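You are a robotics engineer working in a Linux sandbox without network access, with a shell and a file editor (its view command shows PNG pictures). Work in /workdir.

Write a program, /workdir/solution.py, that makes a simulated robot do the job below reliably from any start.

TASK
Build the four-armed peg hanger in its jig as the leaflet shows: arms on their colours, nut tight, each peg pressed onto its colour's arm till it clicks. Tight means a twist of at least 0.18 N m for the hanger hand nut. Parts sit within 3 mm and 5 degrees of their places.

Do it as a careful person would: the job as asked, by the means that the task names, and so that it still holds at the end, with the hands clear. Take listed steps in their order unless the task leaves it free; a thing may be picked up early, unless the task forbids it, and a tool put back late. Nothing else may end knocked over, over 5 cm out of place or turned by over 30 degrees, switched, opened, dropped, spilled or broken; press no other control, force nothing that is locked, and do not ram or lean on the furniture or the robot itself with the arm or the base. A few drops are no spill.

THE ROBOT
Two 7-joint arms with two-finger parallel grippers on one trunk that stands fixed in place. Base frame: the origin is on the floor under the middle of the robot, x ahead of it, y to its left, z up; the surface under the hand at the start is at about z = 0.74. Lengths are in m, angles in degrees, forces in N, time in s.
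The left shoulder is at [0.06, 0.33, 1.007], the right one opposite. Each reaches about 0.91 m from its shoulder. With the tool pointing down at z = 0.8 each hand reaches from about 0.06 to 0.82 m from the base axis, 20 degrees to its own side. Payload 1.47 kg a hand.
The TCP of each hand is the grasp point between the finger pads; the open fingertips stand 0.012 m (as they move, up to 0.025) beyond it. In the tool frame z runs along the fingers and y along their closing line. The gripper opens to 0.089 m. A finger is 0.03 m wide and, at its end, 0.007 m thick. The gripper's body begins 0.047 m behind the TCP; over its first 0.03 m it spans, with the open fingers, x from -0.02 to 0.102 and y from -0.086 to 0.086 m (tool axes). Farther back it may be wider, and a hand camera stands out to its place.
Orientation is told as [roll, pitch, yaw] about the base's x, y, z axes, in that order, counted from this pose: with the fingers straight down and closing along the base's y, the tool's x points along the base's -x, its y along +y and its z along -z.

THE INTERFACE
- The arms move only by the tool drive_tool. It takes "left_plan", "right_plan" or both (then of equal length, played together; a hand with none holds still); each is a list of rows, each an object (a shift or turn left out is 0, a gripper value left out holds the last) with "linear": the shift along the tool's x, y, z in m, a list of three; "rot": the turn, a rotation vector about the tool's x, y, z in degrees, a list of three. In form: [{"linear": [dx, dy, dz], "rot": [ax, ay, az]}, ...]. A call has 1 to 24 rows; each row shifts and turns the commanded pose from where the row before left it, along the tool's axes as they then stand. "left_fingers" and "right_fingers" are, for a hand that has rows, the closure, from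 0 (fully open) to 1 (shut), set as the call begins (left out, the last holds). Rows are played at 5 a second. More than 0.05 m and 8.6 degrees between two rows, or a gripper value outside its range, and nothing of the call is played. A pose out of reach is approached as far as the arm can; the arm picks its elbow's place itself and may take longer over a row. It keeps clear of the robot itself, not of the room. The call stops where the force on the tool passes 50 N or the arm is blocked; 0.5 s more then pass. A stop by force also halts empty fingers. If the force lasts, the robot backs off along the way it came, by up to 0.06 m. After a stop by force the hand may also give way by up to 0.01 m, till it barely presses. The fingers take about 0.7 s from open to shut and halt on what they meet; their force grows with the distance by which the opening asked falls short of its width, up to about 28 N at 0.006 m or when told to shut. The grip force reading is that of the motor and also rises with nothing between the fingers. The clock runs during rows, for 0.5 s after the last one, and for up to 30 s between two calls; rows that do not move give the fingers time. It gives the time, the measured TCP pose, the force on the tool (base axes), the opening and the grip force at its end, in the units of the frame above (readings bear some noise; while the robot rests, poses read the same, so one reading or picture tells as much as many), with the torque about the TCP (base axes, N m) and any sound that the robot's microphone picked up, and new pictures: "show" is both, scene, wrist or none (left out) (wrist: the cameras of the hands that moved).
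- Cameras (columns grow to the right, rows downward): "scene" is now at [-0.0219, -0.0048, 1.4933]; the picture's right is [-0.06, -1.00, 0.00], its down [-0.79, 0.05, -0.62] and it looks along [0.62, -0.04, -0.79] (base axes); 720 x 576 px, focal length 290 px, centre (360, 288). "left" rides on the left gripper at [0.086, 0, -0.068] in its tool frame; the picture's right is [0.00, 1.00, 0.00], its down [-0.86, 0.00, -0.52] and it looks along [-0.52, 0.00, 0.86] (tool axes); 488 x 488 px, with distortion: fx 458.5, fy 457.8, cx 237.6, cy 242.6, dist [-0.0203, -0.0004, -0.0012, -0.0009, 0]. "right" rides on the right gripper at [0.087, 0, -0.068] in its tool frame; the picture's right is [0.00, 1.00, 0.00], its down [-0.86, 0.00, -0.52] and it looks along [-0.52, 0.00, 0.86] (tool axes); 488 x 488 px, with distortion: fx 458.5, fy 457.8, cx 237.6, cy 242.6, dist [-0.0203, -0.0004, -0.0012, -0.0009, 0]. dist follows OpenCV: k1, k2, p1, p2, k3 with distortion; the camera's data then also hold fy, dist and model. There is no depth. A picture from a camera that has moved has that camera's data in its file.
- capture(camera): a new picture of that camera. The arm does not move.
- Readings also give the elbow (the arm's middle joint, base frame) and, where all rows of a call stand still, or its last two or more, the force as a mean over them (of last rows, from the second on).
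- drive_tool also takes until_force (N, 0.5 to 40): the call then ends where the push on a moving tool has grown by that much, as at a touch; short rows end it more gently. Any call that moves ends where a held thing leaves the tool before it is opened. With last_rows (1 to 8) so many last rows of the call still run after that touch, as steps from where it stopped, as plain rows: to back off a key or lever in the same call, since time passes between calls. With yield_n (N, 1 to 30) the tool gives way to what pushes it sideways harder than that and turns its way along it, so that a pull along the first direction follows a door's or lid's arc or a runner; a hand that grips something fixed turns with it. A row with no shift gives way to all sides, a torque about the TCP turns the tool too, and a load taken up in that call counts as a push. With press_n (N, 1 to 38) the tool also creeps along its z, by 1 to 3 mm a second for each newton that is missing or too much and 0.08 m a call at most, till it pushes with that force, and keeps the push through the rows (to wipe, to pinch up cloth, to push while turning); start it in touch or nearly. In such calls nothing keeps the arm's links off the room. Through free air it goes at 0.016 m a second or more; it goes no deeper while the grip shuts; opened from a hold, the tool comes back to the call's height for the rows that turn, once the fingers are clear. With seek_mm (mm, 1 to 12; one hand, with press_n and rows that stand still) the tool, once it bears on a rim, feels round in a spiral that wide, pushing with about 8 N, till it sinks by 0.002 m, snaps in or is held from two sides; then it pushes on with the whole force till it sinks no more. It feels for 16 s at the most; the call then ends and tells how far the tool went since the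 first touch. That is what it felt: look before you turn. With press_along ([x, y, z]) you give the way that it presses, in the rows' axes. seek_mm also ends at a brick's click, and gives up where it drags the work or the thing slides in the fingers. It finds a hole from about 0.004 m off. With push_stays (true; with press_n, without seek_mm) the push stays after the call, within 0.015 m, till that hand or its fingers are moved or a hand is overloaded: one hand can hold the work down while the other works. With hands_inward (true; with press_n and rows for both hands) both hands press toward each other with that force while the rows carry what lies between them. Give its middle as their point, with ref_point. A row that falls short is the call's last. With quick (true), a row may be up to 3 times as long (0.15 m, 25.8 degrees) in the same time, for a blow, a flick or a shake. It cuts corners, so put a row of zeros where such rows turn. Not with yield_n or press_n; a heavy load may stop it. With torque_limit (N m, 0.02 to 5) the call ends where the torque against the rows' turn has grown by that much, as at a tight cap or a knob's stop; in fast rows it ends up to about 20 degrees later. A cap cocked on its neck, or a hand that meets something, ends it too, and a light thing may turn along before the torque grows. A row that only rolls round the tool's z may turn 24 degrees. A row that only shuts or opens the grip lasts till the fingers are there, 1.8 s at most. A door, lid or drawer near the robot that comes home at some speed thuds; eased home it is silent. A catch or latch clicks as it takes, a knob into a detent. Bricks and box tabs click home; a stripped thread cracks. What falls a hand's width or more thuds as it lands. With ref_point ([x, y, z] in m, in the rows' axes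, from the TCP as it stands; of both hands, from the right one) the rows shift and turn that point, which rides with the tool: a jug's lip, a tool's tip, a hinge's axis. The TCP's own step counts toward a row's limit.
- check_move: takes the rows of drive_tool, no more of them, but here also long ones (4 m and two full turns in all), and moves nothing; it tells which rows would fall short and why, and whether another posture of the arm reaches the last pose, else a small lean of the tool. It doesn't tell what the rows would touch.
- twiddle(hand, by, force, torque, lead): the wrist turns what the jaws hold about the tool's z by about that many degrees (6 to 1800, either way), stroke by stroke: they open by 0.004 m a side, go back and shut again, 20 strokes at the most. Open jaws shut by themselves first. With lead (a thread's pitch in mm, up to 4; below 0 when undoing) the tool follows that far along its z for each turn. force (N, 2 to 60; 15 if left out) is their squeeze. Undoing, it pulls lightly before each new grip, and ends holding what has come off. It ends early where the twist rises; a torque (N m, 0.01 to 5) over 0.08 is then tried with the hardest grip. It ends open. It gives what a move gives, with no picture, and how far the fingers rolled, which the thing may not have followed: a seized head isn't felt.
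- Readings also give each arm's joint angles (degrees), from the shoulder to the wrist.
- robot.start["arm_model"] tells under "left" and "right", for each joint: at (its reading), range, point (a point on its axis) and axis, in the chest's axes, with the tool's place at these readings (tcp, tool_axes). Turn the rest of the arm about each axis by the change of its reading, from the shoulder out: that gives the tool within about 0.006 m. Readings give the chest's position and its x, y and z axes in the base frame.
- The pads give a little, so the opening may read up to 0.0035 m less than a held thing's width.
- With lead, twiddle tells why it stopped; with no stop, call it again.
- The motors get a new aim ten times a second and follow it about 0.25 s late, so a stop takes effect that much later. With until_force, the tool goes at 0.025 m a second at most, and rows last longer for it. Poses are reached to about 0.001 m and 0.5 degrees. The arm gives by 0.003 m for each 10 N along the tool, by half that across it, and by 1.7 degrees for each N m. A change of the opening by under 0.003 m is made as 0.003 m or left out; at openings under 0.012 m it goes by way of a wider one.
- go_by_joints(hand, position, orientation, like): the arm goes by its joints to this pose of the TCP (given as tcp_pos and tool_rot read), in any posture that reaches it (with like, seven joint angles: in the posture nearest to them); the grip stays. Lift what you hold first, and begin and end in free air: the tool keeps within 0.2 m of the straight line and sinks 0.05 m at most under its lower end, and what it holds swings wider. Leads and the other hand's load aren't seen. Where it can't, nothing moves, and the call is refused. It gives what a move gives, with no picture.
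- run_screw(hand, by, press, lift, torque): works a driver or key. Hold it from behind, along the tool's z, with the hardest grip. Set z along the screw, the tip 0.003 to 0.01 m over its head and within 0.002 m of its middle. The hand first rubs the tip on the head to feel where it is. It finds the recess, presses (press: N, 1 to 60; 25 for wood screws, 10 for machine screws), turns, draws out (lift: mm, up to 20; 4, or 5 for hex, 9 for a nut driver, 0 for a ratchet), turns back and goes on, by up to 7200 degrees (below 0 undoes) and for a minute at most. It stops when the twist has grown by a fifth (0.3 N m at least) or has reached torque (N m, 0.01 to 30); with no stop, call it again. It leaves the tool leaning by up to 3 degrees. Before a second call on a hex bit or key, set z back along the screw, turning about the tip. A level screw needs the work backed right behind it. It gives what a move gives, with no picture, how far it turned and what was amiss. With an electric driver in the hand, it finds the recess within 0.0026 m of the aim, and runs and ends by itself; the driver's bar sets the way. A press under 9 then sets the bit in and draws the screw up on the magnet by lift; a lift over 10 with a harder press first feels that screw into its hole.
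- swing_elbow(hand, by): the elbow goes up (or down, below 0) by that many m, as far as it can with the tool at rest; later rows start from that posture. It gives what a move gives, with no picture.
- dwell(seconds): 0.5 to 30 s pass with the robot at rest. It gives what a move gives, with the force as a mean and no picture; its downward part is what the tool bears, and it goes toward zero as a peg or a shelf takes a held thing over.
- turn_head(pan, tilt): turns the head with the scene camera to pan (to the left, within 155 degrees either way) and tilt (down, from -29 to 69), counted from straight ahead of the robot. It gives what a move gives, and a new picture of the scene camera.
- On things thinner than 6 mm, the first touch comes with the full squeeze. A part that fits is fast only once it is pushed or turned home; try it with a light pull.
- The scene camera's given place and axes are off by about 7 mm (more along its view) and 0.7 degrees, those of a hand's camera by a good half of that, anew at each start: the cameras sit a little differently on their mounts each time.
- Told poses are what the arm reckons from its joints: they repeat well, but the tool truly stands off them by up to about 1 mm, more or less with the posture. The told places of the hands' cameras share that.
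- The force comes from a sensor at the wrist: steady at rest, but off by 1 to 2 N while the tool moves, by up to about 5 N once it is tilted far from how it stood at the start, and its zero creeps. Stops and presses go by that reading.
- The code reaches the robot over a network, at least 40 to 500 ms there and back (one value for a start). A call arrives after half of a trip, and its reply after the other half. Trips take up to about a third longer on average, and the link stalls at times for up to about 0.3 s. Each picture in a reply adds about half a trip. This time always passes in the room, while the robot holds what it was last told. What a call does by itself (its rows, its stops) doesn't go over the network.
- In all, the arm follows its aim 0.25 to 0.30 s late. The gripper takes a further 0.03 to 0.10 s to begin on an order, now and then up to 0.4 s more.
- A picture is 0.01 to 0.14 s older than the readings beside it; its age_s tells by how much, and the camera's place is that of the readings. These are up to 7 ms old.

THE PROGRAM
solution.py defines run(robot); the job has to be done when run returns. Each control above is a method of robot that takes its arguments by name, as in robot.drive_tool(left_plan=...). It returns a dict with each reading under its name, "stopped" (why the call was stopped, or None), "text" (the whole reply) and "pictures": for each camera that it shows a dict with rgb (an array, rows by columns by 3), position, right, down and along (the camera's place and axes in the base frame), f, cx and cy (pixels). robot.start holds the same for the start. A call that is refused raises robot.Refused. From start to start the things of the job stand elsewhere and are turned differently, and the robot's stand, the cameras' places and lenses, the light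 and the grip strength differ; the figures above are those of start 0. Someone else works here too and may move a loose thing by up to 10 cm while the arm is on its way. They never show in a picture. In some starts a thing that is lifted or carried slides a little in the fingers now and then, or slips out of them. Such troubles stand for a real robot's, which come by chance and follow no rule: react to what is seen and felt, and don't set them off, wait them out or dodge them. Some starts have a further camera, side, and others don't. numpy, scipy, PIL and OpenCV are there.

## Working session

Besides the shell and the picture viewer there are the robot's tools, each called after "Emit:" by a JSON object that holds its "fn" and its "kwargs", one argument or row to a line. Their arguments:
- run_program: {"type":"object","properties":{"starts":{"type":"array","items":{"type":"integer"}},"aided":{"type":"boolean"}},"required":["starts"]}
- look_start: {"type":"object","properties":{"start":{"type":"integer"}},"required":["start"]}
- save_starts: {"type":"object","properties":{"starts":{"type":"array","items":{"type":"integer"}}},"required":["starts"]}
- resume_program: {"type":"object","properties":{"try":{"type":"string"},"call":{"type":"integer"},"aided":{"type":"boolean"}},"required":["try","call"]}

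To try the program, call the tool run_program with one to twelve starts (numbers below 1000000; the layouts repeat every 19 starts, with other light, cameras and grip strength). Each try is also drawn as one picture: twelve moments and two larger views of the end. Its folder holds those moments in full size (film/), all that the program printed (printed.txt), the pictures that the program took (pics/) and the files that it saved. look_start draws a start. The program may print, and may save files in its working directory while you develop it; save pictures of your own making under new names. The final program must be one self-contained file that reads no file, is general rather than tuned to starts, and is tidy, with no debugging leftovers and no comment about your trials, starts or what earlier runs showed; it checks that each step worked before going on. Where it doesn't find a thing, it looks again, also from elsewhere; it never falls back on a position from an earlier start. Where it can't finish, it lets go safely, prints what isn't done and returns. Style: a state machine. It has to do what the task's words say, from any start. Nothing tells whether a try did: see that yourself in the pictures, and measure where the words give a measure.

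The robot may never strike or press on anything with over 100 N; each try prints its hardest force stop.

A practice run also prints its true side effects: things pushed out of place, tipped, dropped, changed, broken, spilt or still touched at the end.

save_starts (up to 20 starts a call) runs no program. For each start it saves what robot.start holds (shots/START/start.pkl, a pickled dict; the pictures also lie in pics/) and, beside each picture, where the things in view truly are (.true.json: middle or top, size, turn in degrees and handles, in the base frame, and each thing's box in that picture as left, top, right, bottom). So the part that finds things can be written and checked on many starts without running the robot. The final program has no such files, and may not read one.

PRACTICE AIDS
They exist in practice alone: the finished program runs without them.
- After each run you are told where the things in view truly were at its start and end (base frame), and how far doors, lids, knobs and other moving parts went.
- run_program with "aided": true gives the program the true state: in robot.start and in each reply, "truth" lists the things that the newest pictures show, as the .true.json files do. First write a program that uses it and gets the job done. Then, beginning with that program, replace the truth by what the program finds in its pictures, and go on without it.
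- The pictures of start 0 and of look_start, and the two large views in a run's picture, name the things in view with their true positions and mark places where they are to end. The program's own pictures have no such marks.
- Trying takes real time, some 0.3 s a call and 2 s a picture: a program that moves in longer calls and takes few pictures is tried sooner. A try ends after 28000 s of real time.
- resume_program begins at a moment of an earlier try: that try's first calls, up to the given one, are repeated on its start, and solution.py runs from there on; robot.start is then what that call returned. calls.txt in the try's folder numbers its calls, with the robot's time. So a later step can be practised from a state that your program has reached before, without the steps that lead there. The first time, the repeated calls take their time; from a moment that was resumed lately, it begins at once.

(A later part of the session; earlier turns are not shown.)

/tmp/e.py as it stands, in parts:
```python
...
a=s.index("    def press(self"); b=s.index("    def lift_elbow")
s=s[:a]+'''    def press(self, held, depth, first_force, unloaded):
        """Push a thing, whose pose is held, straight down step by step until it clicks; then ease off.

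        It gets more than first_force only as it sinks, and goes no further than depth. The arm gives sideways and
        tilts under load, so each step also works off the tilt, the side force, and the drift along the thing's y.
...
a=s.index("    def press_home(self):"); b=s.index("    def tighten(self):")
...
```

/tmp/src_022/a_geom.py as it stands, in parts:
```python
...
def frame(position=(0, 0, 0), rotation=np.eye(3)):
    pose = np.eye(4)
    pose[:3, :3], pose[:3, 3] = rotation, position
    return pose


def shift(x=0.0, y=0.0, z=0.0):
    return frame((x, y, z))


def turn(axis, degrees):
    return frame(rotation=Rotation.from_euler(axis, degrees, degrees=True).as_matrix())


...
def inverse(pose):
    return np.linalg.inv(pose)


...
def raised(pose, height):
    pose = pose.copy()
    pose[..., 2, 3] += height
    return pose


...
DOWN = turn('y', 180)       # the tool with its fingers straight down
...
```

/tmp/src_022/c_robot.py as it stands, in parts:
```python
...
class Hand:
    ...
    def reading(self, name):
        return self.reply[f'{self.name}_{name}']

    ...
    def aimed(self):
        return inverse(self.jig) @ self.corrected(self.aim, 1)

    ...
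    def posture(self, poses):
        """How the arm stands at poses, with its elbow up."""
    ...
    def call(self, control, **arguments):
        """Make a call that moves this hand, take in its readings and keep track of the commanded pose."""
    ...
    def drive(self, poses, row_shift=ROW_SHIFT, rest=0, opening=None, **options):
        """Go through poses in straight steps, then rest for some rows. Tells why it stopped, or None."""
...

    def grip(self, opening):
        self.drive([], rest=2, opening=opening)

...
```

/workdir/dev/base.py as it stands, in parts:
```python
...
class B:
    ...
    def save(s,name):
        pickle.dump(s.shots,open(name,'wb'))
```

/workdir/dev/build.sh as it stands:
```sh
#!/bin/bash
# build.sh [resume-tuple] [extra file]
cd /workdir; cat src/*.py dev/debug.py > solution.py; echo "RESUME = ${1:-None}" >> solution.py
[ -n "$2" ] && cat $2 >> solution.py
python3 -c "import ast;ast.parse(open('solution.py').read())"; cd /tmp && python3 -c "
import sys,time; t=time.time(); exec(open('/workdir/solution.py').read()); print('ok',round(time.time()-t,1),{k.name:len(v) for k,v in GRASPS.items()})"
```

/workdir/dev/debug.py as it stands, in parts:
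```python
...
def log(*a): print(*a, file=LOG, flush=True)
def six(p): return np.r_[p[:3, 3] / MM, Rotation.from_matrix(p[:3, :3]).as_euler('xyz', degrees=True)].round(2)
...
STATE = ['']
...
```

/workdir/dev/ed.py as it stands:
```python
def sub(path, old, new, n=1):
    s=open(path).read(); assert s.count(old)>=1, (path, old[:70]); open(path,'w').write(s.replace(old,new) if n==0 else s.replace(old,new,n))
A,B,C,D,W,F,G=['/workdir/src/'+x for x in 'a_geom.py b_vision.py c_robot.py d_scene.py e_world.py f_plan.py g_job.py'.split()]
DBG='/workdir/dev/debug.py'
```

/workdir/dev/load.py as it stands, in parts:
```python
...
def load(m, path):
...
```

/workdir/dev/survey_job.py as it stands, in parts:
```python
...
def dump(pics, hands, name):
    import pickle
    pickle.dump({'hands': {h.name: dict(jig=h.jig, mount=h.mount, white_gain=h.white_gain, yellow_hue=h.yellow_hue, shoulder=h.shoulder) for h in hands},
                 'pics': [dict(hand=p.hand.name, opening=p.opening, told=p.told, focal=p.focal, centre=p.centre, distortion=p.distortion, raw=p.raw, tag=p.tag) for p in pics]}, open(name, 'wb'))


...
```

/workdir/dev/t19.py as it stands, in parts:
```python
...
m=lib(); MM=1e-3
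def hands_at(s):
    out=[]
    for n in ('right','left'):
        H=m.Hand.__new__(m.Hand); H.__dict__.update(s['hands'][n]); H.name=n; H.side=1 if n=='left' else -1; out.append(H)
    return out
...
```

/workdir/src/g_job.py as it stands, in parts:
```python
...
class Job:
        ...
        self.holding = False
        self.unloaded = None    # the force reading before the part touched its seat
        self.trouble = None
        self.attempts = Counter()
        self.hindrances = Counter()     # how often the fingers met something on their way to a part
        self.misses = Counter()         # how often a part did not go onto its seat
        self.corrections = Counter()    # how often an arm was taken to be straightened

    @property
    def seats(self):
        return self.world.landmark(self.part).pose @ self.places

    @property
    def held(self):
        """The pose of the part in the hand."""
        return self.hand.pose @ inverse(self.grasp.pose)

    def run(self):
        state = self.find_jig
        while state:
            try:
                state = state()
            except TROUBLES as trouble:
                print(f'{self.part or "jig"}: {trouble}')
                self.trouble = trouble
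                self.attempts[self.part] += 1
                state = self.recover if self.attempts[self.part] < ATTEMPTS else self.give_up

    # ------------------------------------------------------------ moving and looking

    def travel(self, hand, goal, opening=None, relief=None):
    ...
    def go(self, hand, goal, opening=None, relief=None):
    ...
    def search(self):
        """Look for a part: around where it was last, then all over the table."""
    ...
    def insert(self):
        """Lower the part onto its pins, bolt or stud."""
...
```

View /workdir/pics/m.png

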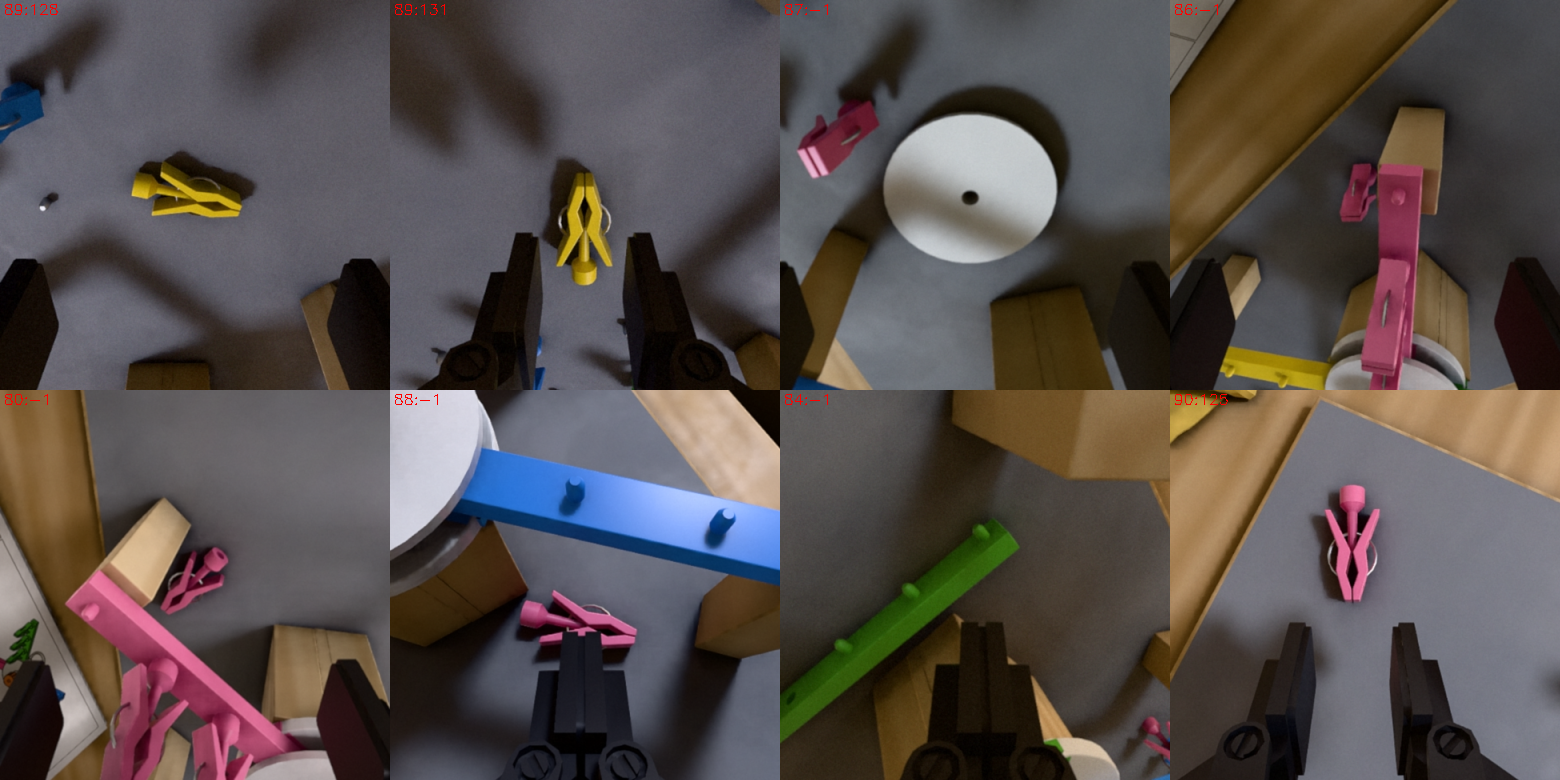

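```bash
cd /workdir && python3 - <<'E'
import re,glob,collections
for f in sorted(glob.glob('runs/02[123]*/log.txt'))+['runs/019_start64/log.txt']:
    g=None;state=None;out=collections.OrderedDict()
    for l in open(f):
        if l.startswith('STATE'): state=l.split()[1]; peg=l.strip().endswith('peg')
        if l.startswith('  grasp') and state=='plan': g=re.sub(' +',' ',l[l.index('['):l.index(']')+1])+' w'+l.split(' w ')[1].split()[0]
        if state=='pick' and peg and 'fingers=1.0' in l and g and not re.search(r' 5[3-6]\.\d+ -?180',g) and 'w0.012' not in g:
            out.setdefault(g,[]).append(float(l.split(' w ')[1].split()[0])*1e3)
    for g,v in out.items(): print(f[5:16],g,[round(x,1) for x in v[:6]])
E
for r in 84 88; do echo == $r; grep "STATE shove\|recognise\|TROUBLE" runs/023_start$r/log.txt | tail -22 | sed -e 's/  */ /g' -e 's/pics \[[^]]*\] clump [0-9]* \[[^]]*\]//' | cut -c1-110; done
```

```text
021_start75 [ 0. 21.69 66.09 180. 42. 90. ] w0.014 [12.3]
023_start80 [ -0. -25.07 67.03 180. -50. 90. ] w0.014 [0.0]
023_start81 [ 0. 25.26 -2.87 0. 63. -90. ] w0.026 [0.0, 0.0, 0.0]
023_start81 [ -0. -24.04 16. -180. 76. -90. ] w0.026 [27.0]
023_start81 [ -0. -25.07 67.03 -180. 50. -90. ] w0.014 [0.0, 0.0, 0.0, 0.0, 6.8, 0.0]
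023_start82 [ 0. 25.07 67.03 180. 50. 90. ] w0.014 [0.0, 0.0, 0.0, 0.0, 0.0, 0.0]
023_start82 [ 0. 24.98 30.96 180. 50. 90. ] w0.026 [26.0]
023_start89 [ 0. 21.26 46. 90. -90. 0. ] w0.014 [23.7, 23.7, 23.7, 23.7, 23.7, 23.7]
023_start89 [ -0. -21.26 46. -90. -90. 0. ] w0.014 [23.7, 23.7, 23.7, 23.7]
023_start90 [ 0. 21.26 46. 90. 90. 0. ] w0.014 [0.0]
023_start90 [ 0. 21.15 10. 90. 90. 0. ] w0.026 [26.7]
023_start90 [ 0. 25.07 67.03 180. 50. 90. ] w0.014 [0.0, 0.0, 0.0, 0.0, 0.0, 0.0]
023_start90 [ -0. -25.07 67.03 -180. 50. -90. ] w0.014 [0.0, 0.0, 0.0, 0.0, 0.0]
== 84
 recognise green arm  sup 0.97 n 611 pose [ -1.14 -61.65 -76.3 -90.3 0.08 175.23]
STATE shove #276 green arm
 recognise green arm  sup 0.97 n 630 pose [ -1.16 -61.89 -76.2 -90.2 0.08 175.23]
STATE shove #292 green arm
 recognise green arm  sup 0.98 n 625 pose [ -1.29 -61.8 -76.25 -90.2 0.09 175.25]
STATE shove #313 green arm
 recognise green arm  sup 0.97 n 627 pose [ -1.22 -61.9 -76.19 -90.3 0.06 175.26]
STATE shove #333 green arm
 recognise green arm  sup 0.98 n 613 pose [ -1.27 -61.7 -76.44 -90.21 0.08 175.26]
STATE shove #352 green arm
 recognise green arm  sup 0.96 n 621 pose [ -1.03 -61.73 -76.38 -90.13 0.06 175.26]
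STATE shove #368 green arm
 recognise green arm  sup 0.97 n 612 pose [ -1.21 -61.57 -76.29 -90.22 0.08 175.28]
STATE shove #386 green arm
 recognise green arm  sup 0.97 n 611 pose [ -1.15 -61.47 -76.28 -90.27 0.06 175.27]
STATE shove #403 green arm
 recognise green arm  sup 0.98 n 628 pose [ -1.18 -61.67 -76.27 -90.21 0.07 175.29]
STATE shove #423 green arm
 recognise green arm  sup 0.99 n 602 pose [ -1.28 -59.9 -76.23 -90.34 0.07 175.99]
STATE shove #442 green arm
 recognise green arm  sup 0.97 n 585 pose [ -1.22 -59.97 -76.27 -90.29 0.08 176. ]
STATE shove #459 green arm
== 88
STATE shove #421 pink peg
TROUBLE Lost it is not where it was
 recognise pink peg  sup 0.82 n 238 pose [ -24.28 51.01 -78.32 90.05 0.97 -137.81]
STATE shove #455 pink peg
TROUBLE Lost it is not where it was
 recognise pink peg  sup 0.82 n 237 pose [ -24.29 50.63 -78.13 89.95 0.96 -137.94]
STATE shove #485 pink peg
TROUBLE Lost it is not where it was
 recognise pink peg  sup 0.89 n 262 pose [ -24.2 50.45 -78.63 90.21 1.39 -137.46]
STATE shove #517 pink peg
TROUBLE Lost it is not where it was
 recognise pink peg  sup 0.86 n 249 pose [ -24.28 50.11 -77.94 89.96 0.89 -137.33]
STATE shove #549 pink peg
TROUBLE Lost it is not where it was
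 recognise pink peg  sup 0.80 n 242 pose [ -21.8 50.27 -77.96 91.09 -0.97 -133.91]
STATE shove #581 pink peg
TROUBLE Lost it is not where it was
 recognise pink peg  sup 0.93 n 275 pose [ -21.89 50. -78.7 90.27 1.48 -133.89]
STATE shove #615 pink peg
TROUBLE Lost it is not where it was
 recognise pink peg  sup 0.84 n 232 pose [ -21.66 49.82 -77.86 90.16 0.3 -133.48]
STATE shove #648 pink peg
```

```bash
cd /workdir && for r in 84 88; do echo == $r; n=$(grep -n "STATE shove" runs/023_start$r/log.txt | sed -n 2p | cut -d: -f1); sed -n "$((n-1)),$((n+14))p" runs/023_start$r/log.txt | grep -v "pic " | sed -e 's/ T \[[^]]*\]//' -e 's/  */ /g' | cut -c1-170; done; grep -c "STATE shove" runs/023*/log.txt | tr '\n' ' '
```

```text
== 84
 grasp right [ 45.14 -36.4 6.07 -107.45 -54.78 -0.52] askew False w 0 0 cpu 9.8
STATE shove #225 green arm
 #226 t439.2 r 16 fingers=1.0 [0.5912, -0.1708, 0.8696] F [0.3, 0.2, 0.4] w 0.0 22.8 
 #227 t443.1 r 15 fingers=1.0 [0.5751, -0.153, 0.8422] F [0.2, -0.1, 0.1] w 0.0 22.6 
 measure green arm pics [60] sup 0.95 n 188 pose [ -0.59 -61.92 -76.16 -90.83 0.03 175.25] step [-0.61 -0.13 -0.16 -0.51 -0.03 -0.03]
 #229 t444.9 r 2 [0.5695, -0.1486, 0.8211] F [0.3, -0.1, 0.2] w 0.0 23.2 
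 #230 t446.9 r 6 l_force=5 [0.5647, -0.1436, 0.7998] F [0.3, 0.1, 0.4] w 0.0 22.9 
 #231 t448.1 r 2 [0.5648, -0.1438, 0.8] F [0.1, 0.1, 0.3] w 0.0 23.1 
 #232 t449.7 r 9 l_force=2 [0.565, -0.1437, 0.7968] F [0.2, 0.2, 0.6] w 0.0 23.2 stopped in row 4 (right hand): TOUCH
 #233 t450.9 r 2 [0.5651, -0.1436, 0.7968] F [0.1, -0.1, 2.8] w 0.0 22.9 
 #234 t452.4 r 24 l_force=6 [0.5642, -0.1479, 0.7969] [18.4, -0.3, 49.7] F [-0.4, -1.4, 3.2] w 0.0 22.8 stopped in row 4 (right hand): TOUCH
 #235 t453.7 r 2 [0.5753, -0.1561, 0.8384] F [-0.1, 0.3, 0.4] w 0.0 22.9 
STATE examine #235 green arm
 #236 t455.8 r 6 [0.5916, -0.222, 0.8628] F [0.1, 0.2, 0.6] w 0.0 22.8 
 #237 t457.7 r 2 fingers=0.0 [0.5914, -0.222, 0.8623] F [0.0, 0.2, 0.6] w 0.0887 0.1 
== 88
 grasp left [ -8.05 35.49 31.93 103.39 11.85 50.36] askew False w 0 0 cpu 2.7
STATE shove #455 pink peg
 #456 t788.6 l 16 fingers=1.0 [0.3862, 0.0796, 0.8258] F [-0.2, 0.2, -0.2] w 0.0 23.1 
 measure pink peg pics [107] sup 0.83 n 92 pose [ -24.11 50.66 -78.11 89.73 1.33 -137.78] step [ 0.1 0.21 -0.37 -0.33 0.03 -0.35]
 #458 t789.8 l 2 [0.3774, 0.065, 0.8116] F [-0.2, 0.2, 0.3] w 0.0 22.8 
 #459 t790.8 l 2 [0.3785, 0.0649, 0.8115] F [-0.1, 0.1, 0.3] w 0.0 22.8 
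 #460 t792.7 l 6 l_force=5 [0.3701, 0.0507, 0.7963] F [-0.4, 0.3, 0.0] w 0.0 22.6 
 #461 t794.0 l 10 l_force=2 [0.3699, 0.0507, 0.7935] F [0.3, -0.2, 0.3] w 0.0 22.7 stopped in row 4 (left hand): TOUCH
 #462 t795.0 l 2 [0.3698, 0.0507, 0.7934] F [-0.5, 0.1, 2.9] w 0.0 22.0 
 #463 t797.2 l 24 l_force=6 [0.374, 0.0591, 0.7946] [-0.1, 48.1, 60.1] F [-0.7, -1.0, 4.7] w 0.0 22.2 stopped in row 7 (left hand): TOUCH
 #464 t798.3 l 2 [0.3902, 0.089, 0.8225] F [0.1, 0.1, 0.1] w 0.0 22.5 
STATE examine #464 pink peg
 #465 t801.7 l 13 [0.3951, 0.1614, 0.8522] F [-0.4, 0.4, 0.1] w 0.0 23.0 
 #466 t803.3 l 2 fingers=0.0 [0.395, 0.1614, 0.853] F [-0.2, 0.3, 0.1] w 0.0889 0.0 
runs/023_start76/log.txt:0 runs/023_start80/log.txt:3 runs/023_start81/log.txt:0 runs/023_start82/log.txt:2 runs/023_start83/log.txt:1 runs/023_start84/log.txt:15 runs/023_start86/log.txt:0 runs/023_start87/log.txt:0 runs/023_start88/log.txt:8 runs/023_start89/log.txt:0 runs/023_start90/log.txt:0 runs/023_start93/log.txt:0 
```

```bash
cd /workdir && cat > dev/t46.py <<'E'
import sys,re,glob; sys.path.insert(0,'dev')
from t19 import *
rows=[]
for f in sorted(glob.glob('runs/0[12][39]_*/log.txt')):
    run=f.split('/')[1]
    if run.startswith('013'): continue
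    d=pickle.load(open(f'runs/{run}/dump.pkl','rb')); J=[[float(x) for x in k.split(',')] for k in re.findall(r' J \[([^]]*)\]',open(f).read())]
    H={h.name:h for h in hands_at(pickle.loads(d['snaps'][max(d['snaps'])]))}; out={'left':[], 'right':[]}
    for p,j in zip(d['pics'],J):
        h=H[p['hand']]; po=h.posture(m.inverse(h.jig)@p['told_tool']); rows.append([h.side,*j,po.bend,po.twist]); out[p['hand']].append(j[2])
    print(run,{k:(len(v),int((np.abs(v)>60).sum()),int((np.abs(v)>90).sum())) for k,v in out.items()})
R=np.array(rows); np.save('/tmp/R.npy',R)
for lo,hi in ((0,20),(20,40),(40,60),(60,90),(90,180)):
    k=(abs(R[:,3])>=lo)&(abs(R[:,3])<hi); q=lambda a:np.percentile(a[k],(0,2,50,98,100)).round()
    print(lo,hi,k.sum(),'J6-bend',q(R[:,6]-R[:,8]),'J7-twist',q(R[:,7]-R[:,9]),'J1',q(-R[:,1]*R[:,0]),'J5',q(R[:,5]))
E
python3 dev/t46.py
```

```text
019_start50 {'left': (71, 10, 9), 'right': (54, 0, 0)}
019_start53 {'left': (47, 0, 0), 'right': (61, 12, 9)}
019_start54 {'left': (51, 0, 0), 'right': (63, 0, 0)}
019_start64 {'left': (77, 4, 0), 'right': (109, 1, 0)}
019_start67 {'left': (40, 0, 0), 'right': (95, 0, 0)}
019_start75 {'left': (86, 0, 0), 'right': (74, 0, 0)}
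023_start76 {'left': (40, 0, 0), 'right': (40, 33, 31)}
023_start80 {'left': (86, 0, 0), 'right': (95, 1, 0)}
023_start81 {'left': (93, 20, 19), 'right': (130, 0, 0)}
023_start82 {'left': (131, 113, 113), 'right': (95, 35, 32)}
023_start83 {'left': (24, 2, 0), 'right': (42, 23, 16)}
023_start84 {'left': (26, 0, 0), 'right': (87, 1, 0)}
023_start86 {'left': (51, 0, 0), 'right': (127, 0, 0)}
023_start87 {'left': (102, 0, 0), 'right': (44, 0, 0)}
023_start88 {'left': (124, 2, 1), 'right': (44, 26, 24)}
023_start89 {'left': (136, 125, 125), 'right': (84, 32, 31)}
023_start90 {'left': (50, 17, 17), 'right': (144, 1, 0)}
023_start93 {'left': (55, 0, 0), 'right': (76, 1, 0)}
0 20 1296 J6-bend [-7. -1.  0.  2.  7.] J7-twist [-287. -268.    0.  269.  323.] J1 [-62. -44.   2.  49.  60.] J5 [-62. -33.   0.  26.  75.]
20 40 791 J6-bend [-40.  -3.   1.   6.  10.] J7-twist [-317. -280.   -7.  255.  317.] J1 [-69. -39.   9.  62.  82.] J5 [-56. -42.  -4.  28.  59.]
40 60 208 J6-bend [-14.  -0.   2.  13.  14.] J7-twist [-317. -265.  -12.  205.  287.] J1 [-45. -34.  27.  87.  90.] J5 [-62. -56.  -2.  35.  45.]
60 90 32 J6-bend [-3. -2.  2.  6.  7.] J7-twist [-270. -261.  -10.   74.  155.] J1 [-58. -21.  67. 127. 136.] J5 [-32. -32.  -1.  28.  31.]
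90 180 427 J6-bend [-78.  -2.   1.   9.  21.] J7-twist [-340. -331.    9.  237.  303.] J1 [-163.   88.  130.  169.  175.] J5 [-66. -36.   5.  35.  72.]
```

```bash
cd /workdir && python3 - <<'E'
import numpy as np
R=np.load('/tmp/R.npy')
for lo,hi in ((0,20),(20,60),(60,180)):
    k=(abs(R[:,3])>=lo)&(abs(R[:,3])<hi); print(np.percentile((R[:,7]+R[:,9])[k],(0,2,50,98,100)).round(), np.percentile(R[:,7][k],(0,100)))
E
python3 - <<'E'
import sys; sys.path.insert(0,'/workdir/dev')
from ed import *
sub(C,'''    def grip(self, opening):''','''    @property
    def wound(self):
        """Whether the joints have drifted toward a flipped shoulder or wrist, where they run into their ends."""
        angles = self.reading('joint angles')
        return abs(angles[2]) > 70 or angles[5] < 0

    def unwind(self):
        """Bring the joints back to the plain posture for the present pose, which has to be high in free air."""
        angles, (_, bend, twist, _) = self.reading('joint angles'), self.posture(self.pose)
        x, y, _ = self.reading('tcp_pos') - self.shoulder
        like = [np.degrees(np.arctan2(y, x)), 0, 0, angles[3], 0, bend, -twist]
        self.call('go_by_joints', hand=self.name, position=self.reading('tcp_pos'), orientation=self.reading('tool_rot'),
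                  like=[round(float(angle), 1) for angle in like])

    def grip(self, opening):''')
E
cat > dev/exp_unwind.py <<'E'

def experiment(job):
    for h in job.hands: log(h.name, h.reading('joint angles'), h.wound, six(h.pose))
    h = job.hands[0]
    for place in (shift(0.40 - h.jig[0, 3], -0.25, 0.24),):
        try: h.drive([raised(h.aimed, 0.06)]); log(h.reading('joint angles')); h.drive([frame(place[:3, 3], h.aimed[:3, :3])])
        except Trouble as t: log(t)
        log(h.reading('joint angles'), six(h.pose))
        r0 = h.reading('joint angles'); h.unwind(); log(h.reply['text']); log(h.reading('joint angles'), h.wound, six(h.pose), six(h.aimed))
    job.go(h, shift(-0.06, 0.185, 0.03) @ turn('z', 180) @ DOWN); log(h.reading('joint angles'), h.wound, six(h.pose))
E
grep -n "STATE pick #359\|STATE recover #36[23]" runs/023_start76/log.txt; grep -n "STATE examine #277\|STATE recover #279" runs/023_start83/log.txt; dev/build.sh '("/workdir/runs/023_start83/dump.pkl", 279, "recover")' dev/exp_unwind.py
```

```text
[-294. -267.    1.  269.  316.] [-149.5  160.8]
[-312. -279.    6.  265.  300.] [-160.8  156.8]
[-281. -256.   -8.  285.  325.] [-175.1  166.8]
552:STATE pick #359 pink peg
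557:STATE recover #362 pink peg
405:STATE examine #277 green arm
409:STATE recover #279 green arm
ok 1.6 {'arm': 6060, 'clamp plate': 72, 'nut': 816, 'peg': 166}
```

```bash
cd /workdir && wc -l src/*.py && ls dev && cat dev/build.sh && cat dev/t46.py && cat dev/exp_unwind.py
```

```text
   203 src/a_geom.py
   450 src/b_vision.py
   268 src/c_robot.py
   143 src/d_scene.py
   156 src/e_world.py
   280 src/f_plan.py
   592 src/g_job.py
  2092 total
base.py
build.sh
c1.py
c2.py
col1.py
col2.py
debug.py
e1.py
e2.py
e3.py
e4.py
e5.py
ed.py
el.py
ev.sh
exp_drop.py
exp_drop2.py
exp_nut.py
exp_unwind.py
fk.py
load.py
meas.py
meas2.py
meas3.py
meas4.py
mont.py
pegs.py
pg.sh
show.sh
st.sh
stop_arm.py
survey_job.py
t1.py
t10.py
t11.py
t12.py
t13.py
t14.py
t15.py
t16.py
t17.py
t18.py
t19.py
t2.py
t20.py
t21.py
t22.py
t23.py
t24.py
t25.py
t3.py
t30.py
t31.py
t32.py
t33.py
t34.py
t35.py
t36.py
t37.py
t38.py
t39.py
t4.py
t40.py
t41.py
t42.py
t43.py
t44.py
t45.py
t46.py
t5.py
t6.py
t7.py
t8.py
t9.py
v1.py
v2.py
v3.py
#!/bin/bash
# build.sh [resume-tuple] [extra file]
cd /workdir; cat src/*.py dev/debug.py > solution.py; echo "RESUME = ${1:-None}" >> solution.py
[ -n "$2" ] && cat $2 >> solution.py
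python3 -c "import ast;ast.parse(open('solution.py').read())"; cd /tmp && python3 -c "
import sys,time; t=time.time(); exec(open('/workdir/solution.py').read()); print('ok',round(time.time()-t,1),{k.name:len(v) for k,v in GRASPS.items()})"
import sys,re,glob; sys.path.insert(0,'dev')
from t19 import *
rows=[]
for f in sorted(glob.glob('runs/0[12][39]_*/log.txt')):
    run=f.split('/')[1]
    if run.startswith('013'): continue
    d=pickle.load(open(f'runs/{run}/dump.pkl','rb')); J=[[float(x) for x in k.split(',')] for k in re.findall(r' J \[([^]]*)\]',open(f).read())]
    H={h.name:h for h in hands_at(pickle.loads(d['snaps'][max(d['snaps'])]))}; out={'left':[], 'right':[]}
    for p,j in zip(d['pics'],J):
        h=H[p['hand']]; po=h.posture(m.inverse(h.jig)@p['told_tool']); rows.append([h.side,*j,po.bend,po.twist]); out[p['hand']].append(j[2])
    print(run,{k:(len(v),int((np.abs(v)>60).sum()),int((np.abs(v)>90).sum())) for k,v in out.items()})
R=np.array(rows); np.save('/tmp/R.npy',R)
for lo,hi in ((0,20),(20,40),(40,60),(60,90),(90,180)):
    k=(abs(R[:,3])>=lo)&(abs(R[:,3])<hi); q=lambda a:np.percentile(a[k],(0,2,50,98,100)).round()
    print(lo,hi,k.sum(),'J6-bend',q(R[:,6]-R[:,8]),'J7-twist',q(R[:,7]-R[:,9]),'J1',q(-R[:,1]*R[:,0]),'J5',q(R[:,5]))

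def experiment(job):
    for h in job.hands: log(h.name, h.reading('joint angles'), h.wound, six(h.pose))
    h = job.hands[0]
    for place in (shift(0.40 - h.jig[0, 3], -0.25, 0.24),):
        try: h.drive([raised(h.aimed, 0.06)]); log(h.reading('joint angles')); h.drive([frame(place[:3, 3], h.aimed[:3, :3])])
        except Trouble as t: log(t)
        log(h.reading('joint angles'), six(h.pose))
        r0 = h.reading('joint angles'); h.unwind(); log(h.reply['text']); log(h.reading('joint angles'), h.wound, six(h.pose), six(h.aimed))
    job.go(h, shift(-0.06, 0.185, 0.03) @ turn('z', 180) @ DOWN); log(h.reading('joint angles'), h.wound, six(h.pose))
```

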